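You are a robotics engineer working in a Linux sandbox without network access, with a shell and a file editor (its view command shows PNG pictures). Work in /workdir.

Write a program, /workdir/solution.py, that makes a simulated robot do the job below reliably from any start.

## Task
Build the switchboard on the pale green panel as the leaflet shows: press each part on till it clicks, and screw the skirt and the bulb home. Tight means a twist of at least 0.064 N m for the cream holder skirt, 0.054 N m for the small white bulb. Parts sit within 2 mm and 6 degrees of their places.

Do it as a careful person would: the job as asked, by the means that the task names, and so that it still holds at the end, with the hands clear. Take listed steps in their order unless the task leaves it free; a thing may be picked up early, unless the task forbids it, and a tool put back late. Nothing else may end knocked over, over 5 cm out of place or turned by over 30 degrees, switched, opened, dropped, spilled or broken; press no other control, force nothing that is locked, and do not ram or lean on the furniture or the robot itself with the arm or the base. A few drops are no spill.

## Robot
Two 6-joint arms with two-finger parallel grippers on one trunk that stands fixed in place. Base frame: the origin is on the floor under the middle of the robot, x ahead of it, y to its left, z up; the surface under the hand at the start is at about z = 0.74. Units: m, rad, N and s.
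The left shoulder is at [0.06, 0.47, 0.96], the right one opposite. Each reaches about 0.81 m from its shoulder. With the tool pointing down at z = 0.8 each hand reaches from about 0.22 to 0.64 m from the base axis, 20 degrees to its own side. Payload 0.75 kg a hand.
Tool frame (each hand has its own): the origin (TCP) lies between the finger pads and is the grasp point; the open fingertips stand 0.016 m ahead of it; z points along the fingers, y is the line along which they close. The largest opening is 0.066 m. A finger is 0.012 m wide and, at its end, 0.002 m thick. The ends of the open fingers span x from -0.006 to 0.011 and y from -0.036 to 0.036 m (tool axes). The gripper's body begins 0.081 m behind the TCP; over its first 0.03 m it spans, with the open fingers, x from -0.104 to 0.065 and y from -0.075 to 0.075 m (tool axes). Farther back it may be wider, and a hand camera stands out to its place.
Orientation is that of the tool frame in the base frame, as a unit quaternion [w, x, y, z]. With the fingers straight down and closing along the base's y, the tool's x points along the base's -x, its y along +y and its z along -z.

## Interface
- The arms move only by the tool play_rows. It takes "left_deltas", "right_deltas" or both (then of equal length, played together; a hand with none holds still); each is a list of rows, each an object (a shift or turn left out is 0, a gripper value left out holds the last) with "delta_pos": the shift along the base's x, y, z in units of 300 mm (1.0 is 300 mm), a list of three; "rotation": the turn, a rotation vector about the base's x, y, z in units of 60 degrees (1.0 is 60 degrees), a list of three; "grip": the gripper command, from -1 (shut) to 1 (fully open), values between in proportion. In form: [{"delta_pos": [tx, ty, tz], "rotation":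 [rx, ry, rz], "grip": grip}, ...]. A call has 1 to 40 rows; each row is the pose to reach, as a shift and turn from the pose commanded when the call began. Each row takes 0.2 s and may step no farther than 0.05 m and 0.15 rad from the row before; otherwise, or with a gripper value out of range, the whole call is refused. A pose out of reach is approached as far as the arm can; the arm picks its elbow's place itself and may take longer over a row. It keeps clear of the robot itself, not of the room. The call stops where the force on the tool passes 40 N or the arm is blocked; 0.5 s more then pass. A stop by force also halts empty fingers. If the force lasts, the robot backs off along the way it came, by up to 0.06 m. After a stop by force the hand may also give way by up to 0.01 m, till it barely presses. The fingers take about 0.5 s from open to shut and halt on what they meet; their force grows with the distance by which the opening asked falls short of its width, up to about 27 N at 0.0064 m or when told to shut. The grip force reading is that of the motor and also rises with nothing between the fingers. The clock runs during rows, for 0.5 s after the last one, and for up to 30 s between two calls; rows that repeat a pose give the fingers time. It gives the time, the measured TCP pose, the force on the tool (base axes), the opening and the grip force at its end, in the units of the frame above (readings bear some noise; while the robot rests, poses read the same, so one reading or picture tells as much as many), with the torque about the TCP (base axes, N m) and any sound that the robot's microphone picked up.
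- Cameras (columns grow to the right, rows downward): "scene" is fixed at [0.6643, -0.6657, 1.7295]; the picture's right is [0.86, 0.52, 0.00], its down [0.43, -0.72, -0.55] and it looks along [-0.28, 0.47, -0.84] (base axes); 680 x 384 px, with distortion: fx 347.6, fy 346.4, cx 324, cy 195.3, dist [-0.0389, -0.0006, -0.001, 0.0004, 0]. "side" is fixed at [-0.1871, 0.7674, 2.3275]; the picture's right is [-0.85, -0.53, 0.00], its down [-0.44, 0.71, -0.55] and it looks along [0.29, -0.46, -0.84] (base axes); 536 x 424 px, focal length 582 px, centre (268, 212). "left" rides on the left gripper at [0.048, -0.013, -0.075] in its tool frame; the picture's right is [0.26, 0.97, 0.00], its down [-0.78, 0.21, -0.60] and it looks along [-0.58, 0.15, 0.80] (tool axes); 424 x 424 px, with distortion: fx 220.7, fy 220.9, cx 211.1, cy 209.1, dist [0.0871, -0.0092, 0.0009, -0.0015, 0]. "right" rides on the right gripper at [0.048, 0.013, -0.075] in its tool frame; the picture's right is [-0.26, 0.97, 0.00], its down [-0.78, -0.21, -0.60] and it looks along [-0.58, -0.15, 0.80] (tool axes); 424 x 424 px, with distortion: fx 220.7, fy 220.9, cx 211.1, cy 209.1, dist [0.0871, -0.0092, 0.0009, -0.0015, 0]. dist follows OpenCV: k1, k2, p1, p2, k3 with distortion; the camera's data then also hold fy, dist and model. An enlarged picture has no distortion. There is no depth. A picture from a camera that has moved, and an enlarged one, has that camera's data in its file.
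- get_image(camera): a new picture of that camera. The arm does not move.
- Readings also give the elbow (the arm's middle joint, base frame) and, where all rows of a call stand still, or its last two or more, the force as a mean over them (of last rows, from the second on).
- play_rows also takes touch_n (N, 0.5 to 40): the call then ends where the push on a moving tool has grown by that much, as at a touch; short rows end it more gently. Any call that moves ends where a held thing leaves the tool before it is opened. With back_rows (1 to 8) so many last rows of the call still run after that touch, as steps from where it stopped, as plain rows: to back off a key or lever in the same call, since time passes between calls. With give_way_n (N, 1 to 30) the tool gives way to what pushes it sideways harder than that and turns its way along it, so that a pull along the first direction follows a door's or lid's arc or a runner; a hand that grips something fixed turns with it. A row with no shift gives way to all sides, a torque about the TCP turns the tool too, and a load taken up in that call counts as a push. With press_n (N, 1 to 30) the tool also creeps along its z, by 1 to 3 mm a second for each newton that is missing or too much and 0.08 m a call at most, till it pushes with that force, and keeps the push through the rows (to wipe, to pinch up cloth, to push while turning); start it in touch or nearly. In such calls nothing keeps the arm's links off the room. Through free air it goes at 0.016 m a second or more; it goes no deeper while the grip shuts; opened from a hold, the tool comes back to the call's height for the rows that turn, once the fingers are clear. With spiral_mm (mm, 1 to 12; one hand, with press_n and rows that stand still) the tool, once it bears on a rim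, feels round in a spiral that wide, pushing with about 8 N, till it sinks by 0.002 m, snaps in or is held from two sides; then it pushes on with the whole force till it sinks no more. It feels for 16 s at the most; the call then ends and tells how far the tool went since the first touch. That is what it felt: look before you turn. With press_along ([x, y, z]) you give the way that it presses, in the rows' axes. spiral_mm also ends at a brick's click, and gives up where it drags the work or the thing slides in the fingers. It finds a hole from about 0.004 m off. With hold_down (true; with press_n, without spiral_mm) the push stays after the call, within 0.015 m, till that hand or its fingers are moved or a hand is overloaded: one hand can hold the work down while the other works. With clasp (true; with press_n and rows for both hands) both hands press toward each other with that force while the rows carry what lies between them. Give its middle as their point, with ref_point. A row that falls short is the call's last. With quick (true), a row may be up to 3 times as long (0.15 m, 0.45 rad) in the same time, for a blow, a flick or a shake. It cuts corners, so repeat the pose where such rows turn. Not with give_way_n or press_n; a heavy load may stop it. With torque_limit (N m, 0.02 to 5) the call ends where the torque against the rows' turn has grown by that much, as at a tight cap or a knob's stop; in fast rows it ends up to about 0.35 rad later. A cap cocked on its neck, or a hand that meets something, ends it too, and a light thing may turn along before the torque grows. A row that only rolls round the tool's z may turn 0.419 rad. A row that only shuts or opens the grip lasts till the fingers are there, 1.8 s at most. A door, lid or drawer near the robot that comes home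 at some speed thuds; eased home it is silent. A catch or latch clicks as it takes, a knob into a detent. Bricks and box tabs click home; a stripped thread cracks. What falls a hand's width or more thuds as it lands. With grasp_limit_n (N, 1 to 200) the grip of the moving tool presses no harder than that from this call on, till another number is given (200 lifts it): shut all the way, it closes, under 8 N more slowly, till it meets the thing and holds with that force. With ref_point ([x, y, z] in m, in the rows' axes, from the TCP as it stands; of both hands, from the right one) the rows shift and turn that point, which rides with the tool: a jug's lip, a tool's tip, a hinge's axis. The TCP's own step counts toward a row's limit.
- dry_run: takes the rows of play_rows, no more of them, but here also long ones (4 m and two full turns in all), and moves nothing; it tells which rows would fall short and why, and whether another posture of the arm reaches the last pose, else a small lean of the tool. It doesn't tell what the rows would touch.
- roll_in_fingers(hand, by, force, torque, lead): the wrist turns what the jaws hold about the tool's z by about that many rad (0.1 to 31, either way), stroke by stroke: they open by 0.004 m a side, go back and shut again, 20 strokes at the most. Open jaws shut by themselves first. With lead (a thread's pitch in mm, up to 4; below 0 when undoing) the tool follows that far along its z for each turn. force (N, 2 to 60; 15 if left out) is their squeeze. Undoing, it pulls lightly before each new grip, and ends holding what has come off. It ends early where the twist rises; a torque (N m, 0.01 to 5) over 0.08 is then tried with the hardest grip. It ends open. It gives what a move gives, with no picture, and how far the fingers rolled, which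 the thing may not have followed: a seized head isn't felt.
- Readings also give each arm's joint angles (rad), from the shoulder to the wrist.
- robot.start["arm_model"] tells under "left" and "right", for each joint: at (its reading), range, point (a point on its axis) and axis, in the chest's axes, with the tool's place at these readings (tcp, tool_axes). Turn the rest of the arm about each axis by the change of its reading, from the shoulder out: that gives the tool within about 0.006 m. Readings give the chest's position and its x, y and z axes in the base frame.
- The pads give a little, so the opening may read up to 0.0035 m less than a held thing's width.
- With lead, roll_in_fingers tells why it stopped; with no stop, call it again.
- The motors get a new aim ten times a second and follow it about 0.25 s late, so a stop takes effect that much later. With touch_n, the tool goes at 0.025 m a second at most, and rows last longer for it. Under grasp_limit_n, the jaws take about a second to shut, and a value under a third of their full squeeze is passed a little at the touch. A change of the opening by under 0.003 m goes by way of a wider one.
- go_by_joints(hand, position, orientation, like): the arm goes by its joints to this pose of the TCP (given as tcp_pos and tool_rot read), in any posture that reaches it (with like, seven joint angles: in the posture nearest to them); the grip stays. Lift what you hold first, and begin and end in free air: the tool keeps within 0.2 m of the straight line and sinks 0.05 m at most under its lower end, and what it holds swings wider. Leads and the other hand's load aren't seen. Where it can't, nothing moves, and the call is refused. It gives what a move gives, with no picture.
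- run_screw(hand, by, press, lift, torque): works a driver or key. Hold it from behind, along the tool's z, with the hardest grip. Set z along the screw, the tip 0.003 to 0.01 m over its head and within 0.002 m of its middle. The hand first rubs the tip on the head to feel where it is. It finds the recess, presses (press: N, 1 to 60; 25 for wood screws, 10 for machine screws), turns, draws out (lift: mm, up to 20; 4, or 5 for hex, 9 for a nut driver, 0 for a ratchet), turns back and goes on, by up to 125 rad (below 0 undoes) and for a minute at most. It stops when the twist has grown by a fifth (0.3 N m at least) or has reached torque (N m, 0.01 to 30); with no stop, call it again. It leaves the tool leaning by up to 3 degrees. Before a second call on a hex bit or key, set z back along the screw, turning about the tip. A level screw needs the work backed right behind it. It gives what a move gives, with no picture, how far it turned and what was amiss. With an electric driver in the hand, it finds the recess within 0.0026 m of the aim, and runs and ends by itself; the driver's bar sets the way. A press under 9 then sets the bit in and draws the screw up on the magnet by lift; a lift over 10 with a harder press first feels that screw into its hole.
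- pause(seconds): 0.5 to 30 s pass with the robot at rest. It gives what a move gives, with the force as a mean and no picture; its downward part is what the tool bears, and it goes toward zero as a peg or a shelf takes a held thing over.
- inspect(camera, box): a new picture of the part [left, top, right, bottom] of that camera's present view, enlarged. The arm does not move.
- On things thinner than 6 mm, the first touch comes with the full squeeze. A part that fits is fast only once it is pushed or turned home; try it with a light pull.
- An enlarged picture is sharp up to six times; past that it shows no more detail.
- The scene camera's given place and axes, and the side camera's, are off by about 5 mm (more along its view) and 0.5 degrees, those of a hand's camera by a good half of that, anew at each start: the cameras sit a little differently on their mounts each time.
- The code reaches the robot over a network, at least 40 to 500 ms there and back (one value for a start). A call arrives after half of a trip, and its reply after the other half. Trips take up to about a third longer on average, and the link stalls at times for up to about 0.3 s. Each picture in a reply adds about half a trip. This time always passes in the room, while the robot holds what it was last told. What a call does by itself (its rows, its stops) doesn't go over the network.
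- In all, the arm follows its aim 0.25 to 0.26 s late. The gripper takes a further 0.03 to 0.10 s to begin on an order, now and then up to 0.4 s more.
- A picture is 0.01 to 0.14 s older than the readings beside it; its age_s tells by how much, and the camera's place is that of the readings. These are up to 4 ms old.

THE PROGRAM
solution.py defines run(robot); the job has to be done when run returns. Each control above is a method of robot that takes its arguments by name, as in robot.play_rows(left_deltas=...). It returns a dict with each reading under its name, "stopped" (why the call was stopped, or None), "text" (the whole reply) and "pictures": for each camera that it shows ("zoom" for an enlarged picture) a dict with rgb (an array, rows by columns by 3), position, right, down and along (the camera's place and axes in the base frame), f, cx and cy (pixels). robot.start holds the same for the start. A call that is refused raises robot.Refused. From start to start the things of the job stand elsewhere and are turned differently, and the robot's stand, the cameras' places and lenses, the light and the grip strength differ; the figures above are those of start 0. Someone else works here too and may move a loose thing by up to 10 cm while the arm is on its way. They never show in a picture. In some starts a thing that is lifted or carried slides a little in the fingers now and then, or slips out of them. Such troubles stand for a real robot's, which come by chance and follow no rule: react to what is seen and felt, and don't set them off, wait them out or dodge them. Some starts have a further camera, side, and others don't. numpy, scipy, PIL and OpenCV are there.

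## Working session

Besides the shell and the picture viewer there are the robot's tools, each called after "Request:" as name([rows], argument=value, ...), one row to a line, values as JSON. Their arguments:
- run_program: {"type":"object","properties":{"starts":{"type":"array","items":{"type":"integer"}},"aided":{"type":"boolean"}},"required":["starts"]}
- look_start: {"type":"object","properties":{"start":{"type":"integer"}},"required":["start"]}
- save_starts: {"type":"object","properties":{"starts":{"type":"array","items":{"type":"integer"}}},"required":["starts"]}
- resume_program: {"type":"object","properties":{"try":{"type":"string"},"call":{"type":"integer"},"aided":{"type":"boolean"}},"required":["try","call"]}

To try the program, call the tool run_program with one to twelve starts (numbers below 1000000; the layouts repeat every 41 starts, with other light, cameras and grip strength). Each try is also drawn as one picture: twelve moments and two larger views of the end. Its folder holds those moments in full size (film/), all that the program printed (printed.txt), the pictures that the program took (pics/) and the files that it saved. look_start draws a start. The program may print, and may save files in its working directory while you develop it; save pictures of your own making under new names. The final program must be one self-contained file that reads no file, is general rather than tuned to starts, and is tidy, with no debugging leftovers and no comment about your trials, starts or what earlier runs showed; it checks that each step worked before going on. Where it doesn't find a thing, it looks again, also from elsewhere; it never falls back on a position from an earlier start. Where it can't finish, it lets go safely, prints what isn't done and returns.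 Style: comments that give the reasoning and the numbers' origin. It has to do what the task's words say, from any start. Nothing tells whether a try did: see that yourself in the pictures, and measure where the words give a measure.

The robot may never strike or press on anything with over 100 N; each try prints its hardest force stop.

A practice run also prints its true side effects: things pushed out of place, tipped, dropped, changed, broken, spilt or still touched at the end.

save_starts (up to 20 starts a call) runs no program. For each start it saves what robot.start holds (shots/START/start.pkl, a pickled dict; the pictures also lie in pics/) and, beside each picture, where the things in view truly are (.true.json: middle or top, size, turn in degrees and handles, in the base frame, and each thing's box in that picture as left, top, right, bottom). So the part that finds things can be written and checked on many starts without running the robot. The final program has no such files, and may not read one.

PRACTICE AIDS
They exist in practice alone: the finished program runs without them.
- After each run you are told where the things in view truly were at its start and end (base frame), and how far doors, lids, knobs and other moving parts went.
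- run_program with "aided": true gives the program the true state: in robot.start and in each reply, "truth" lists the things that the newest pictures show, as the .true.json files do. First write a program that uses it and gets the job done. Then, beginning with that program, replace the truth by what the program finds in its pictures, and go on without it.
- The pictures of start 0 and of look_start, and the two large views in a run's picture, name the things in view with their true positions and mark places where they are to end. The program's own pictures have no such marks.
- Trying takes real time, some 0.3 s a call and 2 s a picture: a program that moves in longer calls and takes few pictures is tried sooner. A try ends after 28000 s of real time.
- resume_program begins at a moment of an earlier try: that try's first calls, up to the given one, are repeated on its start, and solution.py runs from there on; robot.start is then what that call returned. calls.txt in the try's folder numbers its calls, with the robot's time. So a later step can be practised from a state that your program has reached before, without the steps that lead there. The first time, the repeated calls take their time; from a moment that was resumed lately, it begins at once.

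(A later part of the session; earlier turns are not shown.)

```bash
cd /workdir && cat src/c_panel.py src/d_shapes.py src/d_table.py
```

```text
# ---------------------------------------------------------------------------------------------
# The panel, and the calibration of the arms on it
# ---------------------------------------------------------------------------------------------

# Panel frame: origin on the top face at the first switch's seat, x away from the robot, y to
# its left. Each seat has a dark dot in its middle; their places come from a bundle adjustment
# of close pictures.
SEATS = {"switch 1": (0, 0), "switch 2": (0, -38), "switch 3": (0, -76), "regulator": (-6, -129),
         "outlet base": (-6, -198), "bush 1": (-45, -19), "bush 2": (-45, -59),
         "breaker": (78, -4), "white base": (78, -52), "brown base": (78, -96),
         "lamp body": (85, -131), "holder": (78, -190)}
DOTS = np.array([(x, y, 0) for x, y in SEATS.values()]) * MM
TABLE_Z, BOARD_Z, PANEL_Z = 0.740, 0.749, 0.763


def find_dots(view):
    """Sub-pixel middles of the dark, elliptic spots that lie on pale green."""
    rgb = view.rgb.astype(np.float32)
    green = cv2.GaussianBlur(rgb[..., 1], (0, 0), 0.6)
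    around = cv2.morphologyEx(green, cv2.MORPH_CLOSE, np.ones((31, 31), np.uint8))
    dark = (green < 0.62 * around).astype(np.uint8)
    count, labels, stats, _ = cv2.connectedComponentsWithStats(dark, connectivity=4)
    found = []
    for k in range(1, count):
        x, y, w, h, area = stats[k]
        if not 10 <= area <= 800 or not view.contains(np.array([[x, y], [x + w, y + h]]), 3).all():
            continue
        window = np.s_[y - 3:y + h + 3, x - 3:x + w + 3]
        spot = (labels[window] == k).astype(np.uint8)
        spread = np.linalg.eigvalsh(np.cov(np.nonzero(spot)) + np.eye(2) / 12)
        if area < 0.93 * 4 * np.pi * np.sqrt(spread.prod()) or spread[1] > 7 * spread[0]:
            continue
        grown = cv2.dilate(spot, np.ones((3, 3), np.uint8))
        ring = cv2.dilate(grown, np.ones((3, 3), np.uint8)) > grown
        red_ring, green_ring, _ = rgb[window][ring].mean(0)
        bright, deep = 0.9 * np.median(green[window][ring]), 1.1 * np.median(green[window][spot > 0])
        if green_ring < 0.97 * red_ring or bright <= deep:
            continue
        weight = np.clip((bright - green[window]) / (bright - deep), 0, 1) * grown
        rows, columns = np.mgrid[window]
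        found.append(np.array([(columns * weight).sum(), (rows * weight).sum()]) / weight.sum())
    return np.array(found).reshape(-1, 2)


def match_dots(view):
    """Which dots the view shows, and at which pixels; None for fewer than six."""
    pixels = find_dots(view)
    if len(pixels) < 6:
        return None
    # An uncalibrated camera sees the panel's plane shifted and a little skewed: try each pair
    # of a spot and a dot as the anchor, then let an affine map take up the skew.
    seen, best = view.on_level(pixels, PANEL_Z)[:, :2], None
    padded = np.c_[seen, np.ones(len(seen))]
    for spot, dot, yaw in itertools.product(seen, DOTS[:, :2], (0, -0.15, 0.15)):
        guess = (seen - spot) @ spin(2, yaw)[:2, :2] + dot
        for tolerance in (9 * MM, 8 * MM, 4 * MM, 2.5 * MM):
            distance = np.linalg.norm(guess[:, None] - DOTS[:, :2], axis=2)
            near, ids = distance.min(1) < tolerance, distance.argmin(1)
            if near.sum() < 5:
                break
            affine = np.linalg.lstsq(padded[near], DOTS[ids[near], :2], rcond=None)[0]
            guess = padded @ affine
        else:
            plain = np.abs(np.linalg.svd(affine[:2])[1] - 1).max() < 0.2
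            if plain and len(set(ids[near])) == near.sum() > (len(best[0]) if best else 5):
                best = ids[near], pixels[near]
    return best


def calibrate(sightings):
    """Fit the arms' errors and the panel's pose to sightings (arm, view, dot ids, pixels).

    Joint offsets, the camera's seat on the hand and a small tilt of each arm's foot explain
    the pictures to about 0.3 mm. Gives the panel's pose and the misfit that remains.
    """
    arms = list({id(s[0]): s[0] for s in sightings}.values())
    origin = np.mean([(v.on_level(px, PANEL_Z) - DOTS[ids]).mean(0) for _, v, ids, px in sightings], 0)
    # Expected sizes of the errors, from the robot's description: joints, mount, foot.
    scale = np.r_[[0.035] * 6, [0.003] * 3, [0.005] * 3, [0.01] * 2, [0.002] * 3]

    def apply(x):
        for arm, errors in zip(arms, x[3:].reshape(len(arms), -1) * scale):
            arm.offsets = errors[:6]
            arm.mount = frame(turn(errors[9:12]), errors[6:9]) @ arm.given_mount
            tilt = turn([*errors[12:14], 0])
            arm.base = frame(tilt, arm.shoulder - tilt @ arm.shoulder + errors[14:])
        return frame(spin(2, 0.1 * x[2]), origin + [0.05 * x[0], 0.05 * x[1], 0])

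    def misfit(x):
        dots, parts = carry(apply(x), DOTS), []
        for arm, view, ids, pixels in sightings:
            view.tool = arm.pose_at(view.read + arm.offsets)
            view.pose = view.tool @ arm.mount
            projected, depth = view.project(dots[ids])
            parts.append(((projected - pixels) * depth[:, None] / view.f).ravel())
        return np.concatenate(parts)

    fit = least_squares(lambda x: np.r_[misfit(x) / (0.5 * MM), x],
                        np.zeros(3 + len(arms) * len(scale)), loss="soft_l1", f_scale=2)
    return apply(fit.x), 1.5 * np.median(np.abs(misfit(fit.x)))
# ---------------------------------------------------------------------------------------------
# Shapes
# ---------------------------------------------------------------------------------------------

def loft(loops):
    """The flat faces (band, face, 4, 3) between loops of corners that are given in mm."""
    low, high = np.array(loops[:-1]) * MM, np.array(loops[1:]) * MM
    return np.stack([low, np.roll(low, -1, 1), np.roll(high, -1, 1), high], 2)


def sweep(rings, at=(0, 0)):
    """Flat faces through a list of rings, from the middle of the underside to that of the top.

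    A ring is (radius, z) or (half length, half width, z) in mm. A word among them names the
    colour of the faces that follow. Gives corners (band, face, 4, 3), colours and roundness.
    """
    loops, colours, rounded = [], [], False
    for ring in rings:
        if isinstance(ring, str):
            colour = ring
            continue
        rounded = len(ring) == 2
        angles = np.arange(24) * np.pi / 12
        outline = (np.c_[np.cos(angles), np.sin(angles)] * 1.004 if rounded
                   else np.array([(1, 1), (-1, 1), (-1, -1), (1, -1)]))
        loops.append(np.c_[outline * np.maximum(ring[:-1], 1e-3) + at, np.full(len(outline), ring[-1])])
        colours.append(colour)
    return loft(loops), colours[1:], rounded


def face_normals(faces):
    """Normals as long as the faces' areas."""
    return np.cross(faces[..., 2, :] - faces[..., 0, :], faces[..., 3, :] - faces[..., 1, :]) / 2


def hidden(points, eye, faces, slack=0.6 * MM):
    """Which points lie behind one of the faces, as seen from the eye."""
    corners, normals = faces - eye, face_normals(faces)
    level = (corners[:, 0] * normals).sum(1)
    corners, normals, level = corners[level < 0], normals[level < 0], level[level < 0]
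    rays = (points - eye) - slack * unit(points - eye)
    behind = rays @ normals.T < level
    for k in range(4):
        behind &= rays @ np.cross(corners[:, k], corners[:, k - 1]).T >= 0
    return behind.any(1)


def spread_directions(count):
    k = np.arange(count) + 0.5
    z, angle = 1 - 2 * k / count, k * np.pi * (3 - 5 ** 0.5)
    return np.c_[np.sqrt(1 - z * z) * np.cos(angle), np.sqrt(1 - z * z) * np.sin(angle), z]


DIRECTIONS = spread_directions(160)


class Shape:
    """A part's surface, sampled along its edges and over its faces. z is up when it is seated."""

    def __init__(self, *sweeps):
        self.rounded = sweeps[0][2]
        self.faces = np.vstack([s[0].reshape(-1, 4, 3) for s in sweeps])
        self.corners = np.unique(self.faces.reshape(-1, 3), axis=0)
        self.low, self.high = self.corners.min(0), self.corners.max(0)
        self.middle = (self.low + self.high) / 2
        self.radius = np.linalg.norm(self.corners - self.middle, axis=1).max()
        self.sweeps = sweeps
        self.sample_edges()

    def sample_edges(self):
        edges = []
        for faces, colours, rounded in self.sweeps:
            normals = unit(face_normals(faces))
            for band, k in np.ndindex(faces.shape[:2]):
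                a, b, _, d = faces[band, k]
                here, beside, below = normals[band, k], normals[band, k - 1], normals[max(band - 1, 0), k]
                # How plainly an edge shows when the faces on both sides are seen: fully where
                # the colour changes, faintly at a crease, not at all on a smooth bend.
                painted = band == 0 or colours[band] != colours[band - 1]
                edges.append((a, b, here, below, 1.0 if painted else 0.4 * (here @ below < 0.85)))
                edges.append((a, d, here, beside, 0.4 * (not rounded and here @ beside < 0.85)))
        samples = []
        for a, b, *rest in edges:
            length = np.linalg.norm(b - a)
            count = int(length / (2.2 * MM) + 0.8)
            samples += [(a + (b - a) * (k + 0.5) / count, unit(b - a), length / count, *rest)
                        for k in range(count)]
        (self.edge_points, self.edge_ways, self.edge_lengths, self.normals_a, self.normals_b,
         self.edge_marks) = map(np.array, zip(*samples))

    def sample_faces(self, count=220):
        """Spots of equal area, and how large each of them looks from each of the DIRECTIONS."""
        colours = np.concatenate([np.repeat(s[1], s[0].shape[1]) for s in self.sweeps])
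        normals = face_normals(self.faces)
        areas = np.linalg.norm(normals, axis=1)
        k = np.arange(count) + 0.5
        place = np.interp(k / count * areas.sum(), np.r_[0, np.cumsum(areas)], np.arange(len(areas) + 1))
        which, u, v = place.astype(int), place[:, None] % 1, (k[:, None] * 0.618034) % 1
        a, b, c, d = np.moveaxis(self.faces[which], 1, 0)
        # Faces narrow toward one side, so the way across is warped to keep the spots even.
        near, far = (np.linalg.norm(e, axis=1, keepdims=True) for e in (b - a, c - d))
        v = v * (near + far) / (near + np.sqrt(near ** 2 + v * (far ** 2 - near ** 2)))
        self.spots = (a + (b - a) * u) * (1 - v) + (d + (c - d) * u) * v
        self.spot_normals, self.spot_colours = unit(normals[which]), colours[which]
        self.spot_sizes = np.array([
            np.maximum(self.spot_normals @ way, 0) * ~hidden(self.spots, way, self.faces, 0.05 * MM)
            for way in DIRECTIONS]) * areas.sum() / count

    def outline(self, eye):
        """The edge samples that show from an eye in the shape's frame, and how plainly."""
        rays = eye - self.edge_points
        front_a, front_b = (rays * self.normals_a).sum(1) > 0, (rays * self.normals_b).sum(1) > 0
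        marks = np.where(front_a != front_b, 1.0, self.edge_marks * front_a)
        ids = np.flatnonzero(marks)
        lifted = self.edge_points[ids] + 0.1 * MM * (self.normals_a[ids] + self.normals_b[ids])
        ids = ids[~hidden(lifted, eye, self.faces)]
        return ids, marks[ids]


class Solid:
    """A box, or an upright cylinder, in the base frame."""

    def __init__(self, pose, low, high, rounded=False):
        low, high = np.array(low, float), np.array(high, float)
        self.pose = pose @ frame(position=(low + high) / 2)
        self.half, self.rounded = (high - low) / 2, rounded

    def distance(self, points):
        """Signed distance of each point from the surface."""
        local = np.abs((points - self.pose[:3, 3]) @ self.pose[:3, :3])
        if self.rounded:
            beyond = np.stack([np.hypot(local[..., 0], local[..., 1]) - self.half[0],
                               local[..., 2] - self.half[2]], -1)
        else:
            beyond = local - self.half
        outside = np.maximum(beyond, 0)
        return np.sqrt(np.einsum("...i,...i", outside, outside)) + np.minimum(beyond.max(-1), 0)


def finger_section(z):
    """A finger's edges in x and its inner and outer face beyond half the opening, in mm.

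    Measured in the other hand's pictures: the fingers are wedges, and their inner faces lean
    so that the tips meet first.
    """
    heights = [-77, -60, -49, -34, 16]
    return (np.interp(z, heights, [-22, -25, -29, -22, -2.5]),
            np.interp(z, heights, [22, 25, 28, 18, 7.5]),
            np.interp(z, heights, [6, 6, 5, 4, 0]), np.interp(z, heights, [28, 28, 27, 25, 1.5]))


def finger_faces(opening, margin=1.5):
    """Both fingers in the tool frame, grown by a margin in mm, as faces that hide things."""
    loops = []
    for z in (-60, -49, -34, 16 + margin):
        left, right, inner, outer = np.array(finger_section(z)) + margin * np.array([-1, 1, -1, 1])
        loops.append([(right, outer, z), (left, outer, z), (left, inner, z), (right, inner, z)])
    one = loft(loops).reshape(-1, 4, 3) + [0, opening / 2, 0]
    return np.vstack([one, one[:, ::-1] * [1, -1, 1]])
# ---------------------------------------------------------------------------------------------
# The parts
# ---------------------------------------------------------------------------------------------

def screw(x, y, z, radius):
    return sweep(["brass", (radius, z + 0.3), (0, z + 0.5)], (x, y))


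def plate(colour, x, y, z, *half):
    return sweep([colour, (*half, z + 0.1), (*np.zeros(len(half)), z + 0.11)], (x, y))


class Kind:
    """A sort of part.

    `folds` tells how many turns about z leave it the same, `band` (half length, half width,
    from z, to z) where the fingers hold it, `blocks` what else takes up room, and `tilts` the
    angles by which it may lie tipped over sideways. All lengths in mm.
    """

    def __init__(self, sweeps, folds, band, blocks, tilts=(90,)):
        self.shape = Shape(*sweeps)
        self.shape.sample_faces()
        self.colour = sweeps[0][1][1]
        self.turns = frame(spin(2, np.arange(folds) * 2 * np.pi / folds))
        self.band, self.blocks = np.array(band) * MM, np.array(blocks) * MM
        self.rests = [np.eye(3)] + [spin(0, tilt * DEG) for tilt in tilts]

    def solids(self, pose):
        return [Solid(pose, (-x, -y, low), (x, y, high), self.shape.rounded)
                for x, y, low, high in self.blocks]


def fuse_base(colour):
    return Kind([sweep([colour, (0, 0, 0), (24.9, 11.4, 0), (26.9, 13.4, 2), (26.9, 13.4, 19),
                        (22.9, 9.3, 19), (20.9, 7.3, 17), (20.9, 7.3, 8), (0, 0, 8)]),
                 screw(24.9, 0, 19, 1.8), screw(-24.9, 0, 19, 1.8)],
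                2, (26.9, 13.4, 2, 19), [(26.9, 13.4, 0, 19)], (90, 180))


def fuse_carrier(colour):
    return Kind([sweep([colour, (0, 0, 0), (18.6, 5, 0), (20.6, 7, 2), (20.6, 7, 11), (21.9, 11.4, 11.01),
                        (21.9, 11.4, 24), (19.9, 9.4, 26), (0, 0, 26)])],
                2, (21.9, 11.4, 11, 24), [(20.6, 7, 0, 11), (21.9, 11.4, 11, 26)], (90, 64, 180))


def part_kinds():
    """The parts' shapes, as fitted to close pictures of them. x runs along the long side."""
    sides = (1, -1)
    return {
        "breaker": Kind(
            [sweep(["black", (0, 0, 0), (27.8, 13.8, 0), (29.8, 15.8, 2), (29.8, 15.8, 25.4),
                    (28.3, 14.3, 26.8), (12.9, 12.9, 26.8), (12.9, 12.9, 33), (10.9, 10.9, 35),
                    (3.7, 7.9, 35), "red", (3.7, 7.9, 41.4), (2.7, 6.7, 43), (0, 0, 43)]),
             *(screw(22 * a, 7 * b, 26.8, 2.6) for a in sides for b in sides)],
            2, (29.8, 15.8, 2, 25), [(29.8, 15.8, 0, 27), (13, 13, 27, 43)]),
        "white base": fuse_base("white"), "brown base": fuse_base("brown"),
        "white carrier": fuse_carrier("white"), "brown carrier": fuse_carrier("brown"),
        "switch": Kind(
            [sweep(["cream", (0, 0, 0), (20.2, 10.1, 0), (21.8, 11.9, 1.8), (21.8, 11.9, 17.3),
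                    (20.2, 10.1, 19), (12.8, 6.9, 19), "blue", (12.8, 6.9, 22), (10.9, 4.9, 24), (0, 0, 24)])],
            2, (21.8, 11.9, 2, 17), [(21.8, 11.9, 0, 19), (13, 7, 19, 24)]),
        "bush": Kind(
            [sweep(["black", (0, 0), (5, 0), (7, 1.8), (7, 16), (6, 17), (3.5, 17), (3.5, 3), (0, 3)])],
            24, (6.8, 6.8, 2, 16), [(7, 7, 0, 17)], (90, 180)),
        "regulator": Kind(
            [sweep(["grey", (0, 0, 0), (20.8, 20.8, 0), (22.8, 22.8, 2), (22.8, 22.8, 22.2),
                    (21.6, 21.6, 23.6), (0, 0, 23.6)]),
             sweep(["steel", (3, 23.6), (3, 32), (1, 34), (0, 34)])],
            4, (22.8, 22.8, 2, 22), [(22.8, 22.8, 0, 24), (3, 3, 24, 34)]),
        "lamp body": Kind(
            [sweep(["black", (0, 0), (7, 0), (8.9, 1.8), (8.9, 16.3), (8.4, 17), (5.6, 17),
                    "steel", (5.6, 23), (3.7, 25), (0, 25)])],
            24, (8.9, 8.9, 2, 16.5), [(8.9, 8.9, 0, 17), (5.6, 5.6, 17, 25)]),
        "knob": Kind(
            [sweep(["black", (0, 10), (3.2, 10), (3.2, 2), (5.2, 0), (11.8, 0), (11.8, 14), (10.3, 16.6),
                    (7.5, 16.6), "steel", (0, 16.6)])],
            24, (12, 12, 0, 14), [(12.3, 12.3, 0, 16.6)], (90, 180)),
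        "lens": Kind(
            [sweep(["red", (0, 8), (5.8, 8), (5.8, 2), (7.8, 0), (9, 0), (9, 11), (8.3, 13.9),
                    (5, 16.3), (0, 17)])],
            24, (9, 9, 0, 13), [(9, 9, 0, 17)], (90, 120, 180)),
        "holder": Kind(
            [sweep(["white", (0, 0), (25, 0), (27, 2), (27, 14), (13.8, 14), "brass", (15.7, 16), (15.7, 38.2),
                    (15.4, 38.2), (13.6, 36.1), (13.6, 16), "black", (4, 16), "brass", (0, 16)])],
            24, (15.7, 15.7, 18, 36), [(27, 27, 0, 14), (15.7, 15.7, 14, 38.2)], (113, 180)),
        "outlet base": Kind(
            [sweep(["black", (0, 0, 0), (19.9, 19.9, 0), (21.8, 21.8, 1.9), (21.8, 21.8, 13),
                    (17.8, 17.8, 13), (17.8, 17.8, 18), (15.8, 15.8, 20), (0, 0, 20)]),
             *(plate("brass", 0, 9 * s, 20, 5, 3) for s in sides),
             *(screw(11 * s, 0, 20, 2.5) for s in sides)],
            2, (21.8, 21.8, 2, 13), [(21.8, 21.8, 0, 13), (17.8, 17.8, 13, 20)], (90, 180)),
        "skirt": Kind(
            [sweep(["cream", (18.5, 0), (22.8, 0), (20.9, 24.1), (20, 25), (16.5, 25), (16.5, 2), (18.5, 0)])],
            24, (22, 22, 5, 20), [(22.4, 22.4, 0, 25)], (94, 180)),
        "cover": Kind(
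            [sweep(["white", (0, 0, 7), (18, 18, 7), (18, 18, 2), (20, 20, 0), (21.9, 21.9, 0),
                    (21.9, 21.9, 10.4), (20.4, 20.4, 12), (0, 0, 12)]),
             *(plate("black", 0, 6.4 * s, 12, 4, 1) for s in sides),
             *(plate("black", 0, 9.4 * s, 12, 2.6) for s in sides)],
            2, (21.9, 21.9, 0, 10.5), [(21.9, 21.9, 0, 12)], (90, 180)),
        "bulb": Kind(
            [sweep(["steel", (0, 0), (10, 0), (12.8, 2.1), (12.8, 20.6), "white", (14.7, 27.3), (20.1, 41.3),
                    (22.1, 47.9), (22.4, 54.9), (20.2, 62.1), (15.4, 68.5), (8.6, 72.8), (0, 74.6)])],
            24, (22.5, 22.5, 46, 54.5), [(13, 13, 0, 26), (18, 18, 26, 36), (22.5, 22.5, 36, 64),
                                         (18, 18, 64, 74.6)], (79,)),
    }
```

```bash
cd /workdir && cat src/e_room.py src/f_fit.py src/f_find.py
```

```text
# ---------------------------------------------------------------------------------------------
# Clearances
# ---------------------------------------------------------------------------------------------

def box_points(low, high, spacing):
    """Points on the faces of a box."""
    axes = [np.linspace(a, b, int(np.ceil((b - a) / spacing)) + 1) for a, b in zip(low, high)]
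    points = np.stack(np.meshgrid(*axes, indexing="ij"), -1).reshape(-1, 3)
    return points[((points == low) | (points == high)).any(1)]


def finger_points():
    points = []
    for z in (16, 13, 10, 7, 4, 0, -4, -8, -13, -18, -24, -30, -37, -45, -53, -64):
        left, right, inner, outer = finger_section(z)
        for x in np.linspace(left, right, 3 if z > -10 else 5):
            points += [(x, inner, z), (x, outer, z)]
    return np.array(points) * MM


FINGER = finger_points()
# Rail, motor, the camera housings on either side, and the wrist (tool frame, mm).
HAND_BODY = np.vstack([box_points(low, high, 16) for low, high in (
    ((-22, -75, -100), (22, 75, -77)), ((-39, -25, -135), (29, 25, -85)),
    ((-105, -23, -135), (-58, 23, -91)), ((36, -25, -94), (61, 25, -70)),
    ((-40, -40, -200), (40, 40, -168)))]) * MM


def fingers_at(opening):
    one = FINGER + [0, opening / 2, 0]
    return np.vstack([one, one * [1, -1, 1]])


def hand_at(opening):
    return np.vstack([fingers_at(opening), HAND_BODY])


def clearance(poses, points, solids, enough=0.03):
    """For each pose, the least distance of the points that it carries from the solids."""
    poses = np.asarray(poses).reshape(-1, 4, 4)
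    least = np.full(len(poses), float(enough))
    if not len(poses):
        return least
    # Points are taken in small bunches, and only bunches near a solid are looked at closely.
    _, bunch = np.unique(np.floor(points / 0.045), axis=0, return_inverse=True)
    members = [points[bunch.ravel() == k] for k in range(bunch.max() + 1)]
    middles = np.array([m.mean(0) for m in members])
    radii = np.array([np.linalg.norm(m - c, axis=1).max() for m, c in zip(members, middles)])
    placed = carry(poses, middles)
    for solid in solids:
        near = solid.distance(placed) - radii < least[:, None]
        for k in np.flatnonzero(near.any(0)):
            which = np.flatnonzero(near[:, k])
            closest = solid.distance(carry(poses[which], members[k])).min(1)
            least[which] = np.minimum(least[which], closest)
    return least


def aimed_poses(arm, target, distances, rng, count=2500, widest=55 * DEG):
    """Joint angles from which the hand's camera sees the target just beyond the fingertips.

    Also gives the tool poses and the lines of sight.
    """
    azimuth, slant = rng.uniform(-np.pi, np.pi, count), widest * rng.uniform(0, 1, count)
    sight_turn = spin(2, azimuth) @ spin(1, -slant) @ spin(2, rng.uniform(-np.pi, np.pi, count))
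    # This line of sight, 12 degrees from the fingers' own direction, is free of them.
    rotation = sight_turn @ DOWNWARD @ spin(1, 12 * DEG)
    sight = -sight_turn[..., 2]
    eye = target - sight * rng.uniform(*distances, (count, 1))
    tools = frame(rotation, eye - rotation @ arm.mount[:3, 3])
    q = arm.joints_for(tools)
    good = (arm.room(q) > 0.02) & (np.abs(q[:, 3]) < 1.4)
    return q[good], tools[good], sight[good]


# What stands fixed round the panel: corners in its frame (mm), from pictures laid on that frame.
FIXTURES = {"table": ((-900, -1200, -200), (900, 1200, -23)),
            "board": ((-95, -524, -40), (195, 316, -14)),
            "corner blocks": ((-72, -243, -30), (131, 36, -1)),
            "panel": ((-62, -233, -30), (121, 26, 0)),
            "rims": ((-55, -223, 0), (111, 15, 4.2)),
            "nest 1": ((16, 141, -20), (69, 167, -8)),
            "nest 2": ((16, 208, -20), (69, 234, -8)),
            "cup": ((123, -409, -20), (161, -371, 4.5))}
TABLE_CORNERS = np.array([(-172, -700), (420, 495)]) * MM
# The robot's stand and the arms' feet, grown by the room that the robot itself keeps from them.
STAND = [Solid(np.eye(4), (-0.4, -0.8, 0), (0.19, 0.8, 0.835)),
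         Solid(np.eye(4), (-0.09, 0.32, 0), (0.21, 0.62, 0.86), True),
         Solid(np.eye(4), (-0.09, -0.62, 0), (0.21, -0.32, 0.86), True)]
# The leaflet is an A3 sheet that leans back by 30 degrees behind the board, turned a little.
LEAFLET = Shape(sweep(["white", (0, 0, 0), (0.6, 210, 0), (0.6, 210, 297), (0, 0, 297)]))
# What it hides, with 3 mm to spare and with the prop behind it.
LEAFLET_BLOCK = loft([[(back, 214, z), (-3, 214, z), (-3, -214, z), (back, -214, z)]
                      for back, z in ((0, -4), (150, 85), (2, 301))]).reshape(-1, 4, 3)


def leaflet_pose(panel, yaw=0.0, aside=0.0):
    return panel @ frame(spin(2, yaw) @ spin(1, 30 * DEG), (0.247, aside - 0.1, -0.019))


class Thing:
    """A part that has been seen."""

    def __init__(self, name, kind, pose, quality=1.0):
        self.name, self.kind, self.pose, self.quality = name, kind, pose, quality
        self.seated = self.examined = False

    @property
    def middle(self):
        return carry(self.pose, self.kind.shape.middle[None])[0]

    @property
    def corners(self):
        return carry(self.pose, self.kind.shape.corners)


class Room:
    """All that is known to stand on the table."""

    def __init__(self, panel):
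        self.panel, self.things = panel, []
        # Until it has been measured, the leaflet may be this much nearer or farther to a side.
        self.leaflet, self.leaflet_doubt = leaflet_pose(panel), np.array([25, 45, 0]) * MM
        # Until the parts have been found, the room up to the top of a standing bulb is taboo.
        self.unseen = [Solid(np.eye(4), (0, -1, 0), (1, 1, BOARD_Z + 85 * MM))]

    def fixtures(self):
        return {name: Solid(self.panel, np.array(low) * MM, np.array(high) * MM, name == "cup")
                for name, (low, high) in FIXTURES.items()}

    def loose(self):
        return [thing for thing in self.things if not thing.seated]

    def move_panel(self, motion, point, share=1.0):
        """Shift the panel and what sits on it, on the level, by a share of a motion seen at a point."""
        rotation = spin(2, share * turn_vector(motion[:3, :3])[2])
        shift = share * (carry(motion, point[None])[0] - point) * [1, 1, 0]
        level = frame(rotation, point + shift - rotation @ point)
        for thing in self.things:
            if thing.seated:
                thing.pose = level @ thing.pose
        self.panel = level @ self.panel

    def solids(self, arm, without=None):
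        """What this arm has to keep clear of, the other arm's parking place included."""
        ys = sorted(-arm.side * np.array([0.4, 0.8]))
        return (list(self.fixtures().values()) + STAND + self.unseen
                + [Solid(np.eye(4), (-0.1, ys[0], 0.93), (0.44, ys[1], 1.5)),
                   Solid(self.leaflet, (-0.001, -0.212, -0.01) - self.leaflet_doubt,
                         (0.1, 0.212, 0.3) + self.leaflet_doubt)]
                + [s for t in self.things if t is not without for s in t.kind.solids(t.pose)])

    def floor(self, points):
        """The height of what bears a part above each of the points."""
        local = (points - self.panel[:3, 3]) @ self.panel[:3, :3] / MM
        heights = np.full(points.shape[:-1], -np.inf)
        for name, (low, high) in FIXTURES.items():
            over = ((local[..., :2] > low[:2]) & (local[..., :2] < high[:2])).all(-1)
            if name in ("table", "board", "panel"):
                heights = np.where(over, np.maximum(heights, high[2]), heights)
        return self.panel[2, 3] + heights * MM

    def screens(self, without=None):
        """The faces of the leaflet and of the seated parts, which hide what is behind them."""
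        return np.vstack([carry_faces(self.leaflet, LEAFLET_BLOCK)]
                         + [carry_faces(t.pose, t.kind.shape.faces) for t in self.things
                            if t.seated and t is not without])
# ---------------------------------------------------------------------------------------------
# Fitting a shape to the edges in pictures
# ---------------------------------------------------------------------------------------------

def slopes(view):
    """The picture's structure tensor, on a scale that gives dark things their contrast too."""
    if not hasattr(view, "tensor"):
        light = cv2.GaussianBlur(np.log(view.rgb.astype(np.float32) + 14), (0, 0), 1.1)
        gx, gy = (cv2.Sobel(light, -1, k, 1 - k) / 8 for k in (1, 0))
        view.tensor = np.dstack([(gx * gx).mean(2), (gx * gy).mean(2), (gy * gy).mean(2)])
    return view.tensor


def match_edges(shape, pose, view, blur, screens):
    """Compare the shape's outline with the picture, looking some `blur` metres to each side.

    Gives for each sample that should show: its point, the direction in which it can be told
    to move, how far the picture's edge lies that way, its weight, and how well it is found.
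    """
    ids, marks = shape.outline(carry(inverse(pose), view.eye[None])[0])
    points, ways = carry(pose, shape.edge_points[ids]), shape.edge_ways[ids] @ pose[:3, :3].T
    pixels, depth = view.project(points)
    keep = view.contains(pixels, 4) & ~hidden(points, view.eye, screens)
    if keep.sum() < 6:
        return None
    points, ways, pixels, depth = points[keep], ways[keep], pixels[keep], depth[keep]
    across = np.cross(unit(points - view.eye), ways)
    weights = marks[keep] * shape.edge_lengths[ids[keep]] * np.linalg.norm(across, axis=1)
    across = unit(across)
    run = unit(view.project(points + 1e-4 * ways)[0] - pixels)
    normal = np.c_[-run[:, 1], run[:, 0]]
    scale = ((view.project(points + 1e-4 * across)[0] - pixels) * normal).sum(1) / 1e-4
    normal, scale = normal * np.sign(scale)[:, None], np.maximum(np.abs(scale), 1)
    width = np.maximum(blur * scale, 0.8)[:, None]
    reach = int(min(2.6 * np.median(width), 60)) + 2
    steps = np.arange(-reach, reach + 1)
    line = (pixels[:, None] + steps[:, None] * normal[:, None]).astype(np.float32)
    xx, xy, yy = np.moveaxis(cv2.remap(slopes(view), line, None, cv2.INTER_LINEAR), -1, 0)
    nx, ny = normal[:, :1], normal[:, 1:]
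    power = np.maximum(xx * nx * nx + 2 * xy * nx * ny + yy * ny * ny, 1e-10)
    slope = np.sqrt(power)
    before, here, after = slope[:, :-2], slope[:, 1:-1], slope[:, 2:]
    offsets = steps[1:-1] + 0.5 * (before - after) / np.minimum(before - 2 * here + after, -1e-6)
    # An edge counts by its slope (0.015 a pixel is thrice the grain) and if it runs the right way.
    strength = ((here >= before) & (here > after)) * here ** 2 / (here ** 2 + 0.015 ** 2)
    strength *= np.minimum(power / (xx + yy + 1e-10), 1)[:, 1:-1] ** 5
    belief = strength * np.exp(-0.5 * (offsets / width) ** 2)
    found = belief.max(1)
    belief *= strength * np.sqrt(here)
    shifts = (belief * offsets).sum(1) / (belief.sum(1) + 1e-9) / scale
    return points, across, shifts, weights, found


def fit(shape, pose, views, doubt, screens=None, blurs=(2.0, 1.5, 1.0, 0.7, 0.5, 0.35, 0.3), prior=None):
    """Move a shape onto the edges in the views; gives its pose and the share of edges found.

    `doubt` is the 6 x 6 covariance (shift of the middle, turn) of the prior pose, which is the
    starting pose unless given. `screens` holds, for each view, the faces that hide things.
    """
    prior = pose if prior is None else prior
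    screens = screens or [view.screens for view in views]
    stiffness, share = np.linalg.inv(doubt), 0.0
    # Each camera's own place is uncertain too, so each view may see the shape a little shifted.
    for view in views:
        view.shift = np.zeros(3)
    for blur in np.array(blurs) * MM:
        middle = carry(pose, shape.middle[None])[0]
        astray = np.r_[middle - carry(prior, shape.middle[None])[0],
                       turn_vector(pose[:3, :3] @ prior[:3, :3].T)]
        matrix, pull, seen, due, terms = stiffness.copy(), -stiffness @ astray, 0.0, 1e-9, []
        for view, screen in zip(views, screens):
            matched = match_edges(shape, shifted(pose, view.shift), view, blur, screen)
            if matched is None:
                continue
            points, across, shifts, weights, found = matched
            seen, due = seen + weights @ found, due + weights.sum()
            rows = np.c_[across, np.cross(points - view.shift - middle, across)]
            # Each 8 mm of edge counts as one measurement, good to about the blur.
            weighted = rows.T * weights * found / (8 * MM) / (0.2 * MM + 0.6 * blur) ** 2
            own, own_pull = weighted @ rows, weighted @ (shifts + across @ view.shift)
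            give = np.linalg.inv(own[:3, :3] + np.eye(3) / view.doubt ** 2)
            matrix += own - own[:, :3] @ give @ own[:3]
            pull += own_pull - own[:, :3] @ give @ own_pull[:3]
            terms.append((view, give @ own_pull[:3], give @ own[:3]))
        step = np.linalg.solve(matrix, pull)
        for view, shift, slope in terms:
            view.shift = shift - slope @ step
        rotation = turn(step[3:])
        pose, share = frame(rotation, middle + step[:3] - rotation @ middle) @ pose, seen / due
    return pose, share
# ---------------------------------------------------------------------------------------------
# Finding parts by their colours
# ---------------------------------------------------------------------------------------------

# Colours as (log green, log red/green, log blue/green), counted from those of the board's wood,
# which takes out exposure and colour cast. Each has its middle on faces that look up, and its
# spread: to the dark side (shade), to the bright side, and in hue.
GROUNDS = {"board": ((0, 0, 0), (0.55, 0.2, 0.05)), "table": ((-0.21, -0.4, 0.15), (0.55, 0.25, 0.06)),
           "panel": ((0.39, -0.24, 0.2), (0.5, 0.12, 0.04)), "cup": ((-0.25, 0.1, -0.05), (0.6, 0.15, 0.05))}
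PAINTS = {"black": ((-0.9, -0.14, 0.25), (1.2, 0.3, 0.1)), "white": ((0.45, -0.13, 0.22), (0.5, 0.3, 0.06)),
          "grey": ((0.25, -0.16, 0.26), (0.5, 0.25, 0.06)), "cream": ((0.44, -0.1, 0.14), (0.45, 0.3, 0.05)),
          "brown": ((-0.6, 0.27, -0.05), (0.7, 0.3, 0.08)), "red": ((-0.9, 1.05, 0.12), (0.9, 0.5, 0.3)),
          "blue": ((-0.05, -0.58, 0.65), (0.6, 0.3, 0.15)), "steel": ((-0.05, -0.12, 0.22), (0.5, 0.5, 0.08)),
          "brass": ((0.2, 0.12, -0.45), (0.7, 0.4, 0.2))}
# Paints that make up one blob, and the main colours of the parts that such a blob may be.
FAMILIES = ((("black", "steel"), ("black",)), (("brown",), ("brown",)), (("red",), ("red",)),
            (("white", "grey", "cream", "blue", "brass"), ("white", "grey", "cream", "steel")))


def likeness(colours, middle, spread):
    off = colours - np.array(middle, np.float32)
    light = off[..., 0] / np.where(off[..., 0] < 0, spread[0], spread[1])
    return np.exp(-0.5 * (light ** 2 + (off[..., 1] ** 2 + off[..., 2] ** 2) / spread[2] ** 2))


def paint_odds(view, room):
    """For each paint a half-size map: 1 where a pixel has it, -1 where not, 0 where unknown."""
    logs = np.log(cv2.resize(view.rgb.astype(np.float32), None, fx=0.5, fy=0.5,
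                             interpolation=cv2.INTER_AREA) + 4)
    colours = np.dstack([logs[..., 1], logs[..., 0] - logs[..., 1], logs[..., 2] - logs[..., 1]])
    pixels = np.moveaxis(np.indices(logs.shape[:2])[::-1], 0, -1).reshape(-1, 2) * 2 + 0.5
    ground = view.on_level(pixels, BOARD_Z)
    local = carry(inverse(room.panel), ground)[:, :2]
    known = ((local > TABLE_CORNERS[0]) & (local < TABLE_CORNERS[1])).all(1)
    known &= ~hidden(ground, view.eye, np.vstack([view.screens, room.screens()]))
    known, near, expected = known.reshape(logs.shape[:2]), {}, np.zeros_like(colours)
    fixtures = room.fixtures()
    for name in ("table", "board", "panel"):
        flat = np.c_[ground[:, :2], np.full(len(ground), fixtures[name].pose[2, 3])]
        beyond = fixtures[name].distance(flat).reshape(known.shape)
        expected[beyond < 0], near[name] = GROUNDS[name][0], beyond < 25 * MM
    near["cup"] = near["board"]
    # The light's own colour is what most of the ground agrees on; it may drift over the picture.
    surplus = colours - expected
    cast = np.median(surplus[known], 0) if known.any() else np.zeros(3, np.float32)
    for reach in (80, 80, 30):
        weight = (likeness(surplus - cast, (0, 0, 0), (0.25, 0.25, 0.06)) * known).astype(np.float32)
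        total = cv2.blur(np.dstack([surplus * weight[..., None], weight]), (2 * reach + 1,) * 2)
        cast = (total[..., :3] + 0.02 * cast) / (total[..., 3:] + 0.02)
    colours -= cast
    bare = np.max([likeness(colours, *GROUNDS[name]) * near[name] for name in GROUNDS], 0) + 0.04
    odds = [0.6 * likeness(colours, *PAINTS[name]) for name in PAINTS]
    return np.array([(paint - bare) / (paint + bare) * known for paint in odds], np.float32)


def paint_gain(shape, poses, views):
    """For each pose, the area (a view) in which the pictures have the shape's paints, less the rest."""
    paints = np.array([list(PAINTS).index(colour) for colour in shape.spot_colours])
    # Sides take on the colour of the ground, so they count half.
    trust = 0.75 + 0.25 * np.clip(2 * poses[:, 2, :3] @ shape.spot_normals.T - 1, -1, 1)
    points, gain = carry(poses, shape.spots), 0.0
    for view in views:
        toward = ((view.eye - poses[:, :3, 3])[:, None] @ poses[:, :3, :3])[:, 0]
        sizes = shape.spot_sizes[(toward @ DIRECTIONS.T).argmax(1)]
        pixels = view.project(points)[0]
        column, row = np.moveaxis((np.clip(pixels, 0, view.size - 1) / 2).astype(int), -1, 0)
        gain = gain + (sizes * trust * view.odds[paints, row, column] * view.contains(pixels)).sum(1)
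    return gain / len(views)


def resting(shape, rotations, places, room):
    """Poses with the shape's middle over the places (x, y) and its lowest point on the floor."""
    heights = (shape.corners - shape.middle) @ rotations[:, 2].T
    middles = np.c_[places, np.zeros(len(places))]
    middles[:, 2] = room.floor(middles) - heights.min(0)
    return frame(rotations, middles - rotations @ shape.middle)


def paint_search(kind, rest, spots, views, room, rng):
    """The best pose by paint for one way of lying, with the middle near one of the spots (x, y)."""
    count = 80 if kind.shape.rounded and rest[2, 2] ** 2 > 0.9 else 260
    # A guess is x, y, yaw, and two small tilts.
    guesses = np.c_[spots[rng.integers(len(spots), size=count)], rng.uniform(-np.pi, np.pi, count),
                    np.zeros((count, 2))]
    for spread in (1, 0.6, 0.35, 0):
        rotations = spin(2, guesses[:, 2]) @ spin(0, guesses[:, 3]) @ spin(1, guesses[:, 4]) @ rest
        poses = resting(kind.shape, rotations, guesses[:, :2], room)
        gains = paint_gain(kind.shape, poses, views) * (1 - 0.3 * (guesses[:, 3:] ** 2).sum(1))
        best = np.argsort(-gains)[:5]
        jitter = rng.normal(size=(60, 5)) * [3 * MM, 3 * MM, 0.2, 0.15, 0.15] * spread
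        guesses = np.vstack([guesses[best], np.repeat(guesses[best], 12, 0) + jitter])
    return gains[best[0]], poses[best[0]]


def lying_doubt(shift, rise, tilt, yaw):
    return np.diag([shift * MM, shift * MM, rise * MM, tilt * DEG, tilt * DEG, yaw * DEG]) ** 2


def refine(kind, pose, views, room, blurs=(2.5, 2, 1.5, 1.2, 1, 0.7, 0.5, 0.4)):
    """Fit a loose part to the edges: flat on its floor, unless a tilted pose fits plainly better."""
    shape, screens = kind.shape, [np.vstack([v.screens, room.screens()]) for v in views]
    free, free_share = fit(shape, pose, views, lying_doubt(5, 4, 14, 15), screens, blurs)
    up = free[2, :3]
    turned = (np.array(kind.rests)[:, None] @ kind.turns[:, :3, :3])[:, :, 2].reshape(-1, 3)
    level = turned[(turned @ up).argmax()]
    if shape.rounded:
        level = np.r_[unit(up[:2]) * np.linalg.norm(level[:2]), level[2]]
    righting = unit(np.cross(level, up)) * angle_between(level, up)
    middle = carry(free, shape.middle[None])[:, :2]
    flat = resting(shape, (free[:3, :3] @ turn(righting))[None], middle, room)[0]
    flat, flat_share = fit(shape, flat, views, lying_doubt(5, 1.2, 0.5, 15), screens, blurs[2:])
    return (free, free_share) if free_share > flat_share + 0.04 else (flat, flat_share)


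def views_on(point, views, most=3):
    """Those of the views that show the point, the most central first."""
    showing = [(np.abs(v.project(point)[0] - v.size / 2).max(), k) for k, v in enumerate(views)
               if v.contains(v.project(point)[0], 4) and not hidden(point[None], v.eye, v.screens)[0]]
    return [views[k] for _, k in sorted(showing)[:most]]


def identify(spots, area, names, views, room, kinds, rng):
    """The thing that best explains a blob whose pixels lie over the spots, or None."""
    tries = []
    for name in names:
        kind = kinds[name]
        if 0.25 * area < kind.shape.spot_sizes.sum(1).max() < 9 * area:
            tries += [(*paint_search(kind, rest, spots, views, room, rng), name) for rest in kind.rests]
    tries.sort(key=lambda entry: -entry[0])
    best, best_score = None, 0
    for gain, pose, name in tries[:7]:
        if gain <= max(0.6 * tries[0][0], 0):
            break
        shape = kinds[name].shape
        pose, share = refine(kinds[name], pose, views, room)
        gain = paint_gain(shape, pose[None], views)[0]
        # Most parts stand upright, which decides between poses that look alike.
        score = gain * share ** 1.5 * (1 + 0.06 * pose[2, 2])
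        if score > best_score:
            purity = gain / shape.spot_sizes.sum(1).mean()
            best, best_score = Thing(name, kinds[name], pose, share * min(purity / 0.4, 1)), score
    return best


def blobs(view, paints):
    """Pixels (of the full picture) of each patch that has one of the paints."""
    odds = view.odds[[list(PAINTS).index(paint) for paint in paints]].max(0)
    mask = (cv2.GaussianBlur(odds, (0, 0), 1.2) > 0.25).astype(np.uint8)
    for contour in cv2.findContours(mask, cv2.RETR_EXTERNAL, cv2.CHAIN_APPROX_SIMPLE)[0]:
        filled = cv2.drawContours(np.zeros_like(mask), [contour], 0, 1, -1)
        yield np.argwhere(filled)[:, ::-1] * 2 + 0.5


def find_things(views, room, kinds, rng, near=None, within=np.inf):
    """The parts in the views that the room doesn't hold yet, optionally only those near a point."""
    patches, found = [], room.loose()
    known = len(found)
    for view in views:
        view.odds = paint_odds(view, room)
        for paints, colours in FAMILIES:
            names = [name for name, kind in kinds.items() if kind.colour in colours]
            patches += [(view, pixels, names) for pixels in blobs(view, paints)]
    # A second round takes up what is left of blobs in which two parts touch.
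    for view, pixels, names in sorted(patches, key=lambda patch: -len(patch[1])) * 2:
        whole = len(pixels)
        for thing in found:
            hull = cv2.convexHull(view.project(thing.corners)[0].astype(np.float32))
            cover = cv2.fillConvexPoly(np.zeros(view.size[::-1], np.uint8), hull.astype(np.int32), 1)
            cover = cv2.dilate(cover, np.ones((7, 7), np.uint8))
            pixels = pixels[cover[pixels[:, 1].astype(int), pixels[:, 0].astype(int)] == 0]
        points = view.on_level(pixels, BOARD_Z + 12 * MM)
        if near is not None:
            points = points[np.linalg.norm((points - near)[:, :2], axis=1) < within]
        if len(points) < max(8, 0.15 * whole):
            continue
        middle = points.mean(0)
        area = len(points) * (2 * np.linalg.norm(middle - view.eye) / view.f) ** 2
        # The smallest part, a bush, shows 150 square mm.
        if area < 60 * MM ** 2:
            continue
        chosen = [view] + [v for v in views_on(middle, views) if v is not view][:2]
        spots = middle + (points - middle) * rng.uniform(0, 1, (len(points), 1))
        spots = spots[:, :2] + rng.normal(size=(len(spots), 2)) * 3 * MM
        thing = identify(spots, area, names, chosen, room, kinds, rng)
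        if thing and thing.quality > 0.2 and not any(overlap(thing, other) for other in found):
            found.append(thing)
    return found[known:]


def overlap(a, b):
    """Whether two things claim the same room."""
    return any(solid.distance(carry(one.pose, one.kind.shape.spots)).min() < -3 * MM
               or solid.distance(one.middle) < 0
               for one, other in ((a, b), (b, a)) for solid in other.kind.solids(other.pose))


def find_leaflet(views, panel):
    """The leaflet's pose from its edges, or None."""
    fits = [fit(LEAFLET, leaflet_pose(panel, yaw * DEG, aside * MM), views, lying_doubt(15, 2, 1.5, 5),
                blurs=(10, 8, 6, 6, 4, 3, 2, 1, 0.7))
            for yaw in (-4.5, 0, 4.5) for aside in (-45, -22, 0, 22, 45)]
    pose, share = max(fits, key=lambda entry: entry[1])
    log('leaflet %.2f' % share, (pose - panel)[:3, 3] * 1e3)  #DEV
    return pose if share > 0.7 else None
```

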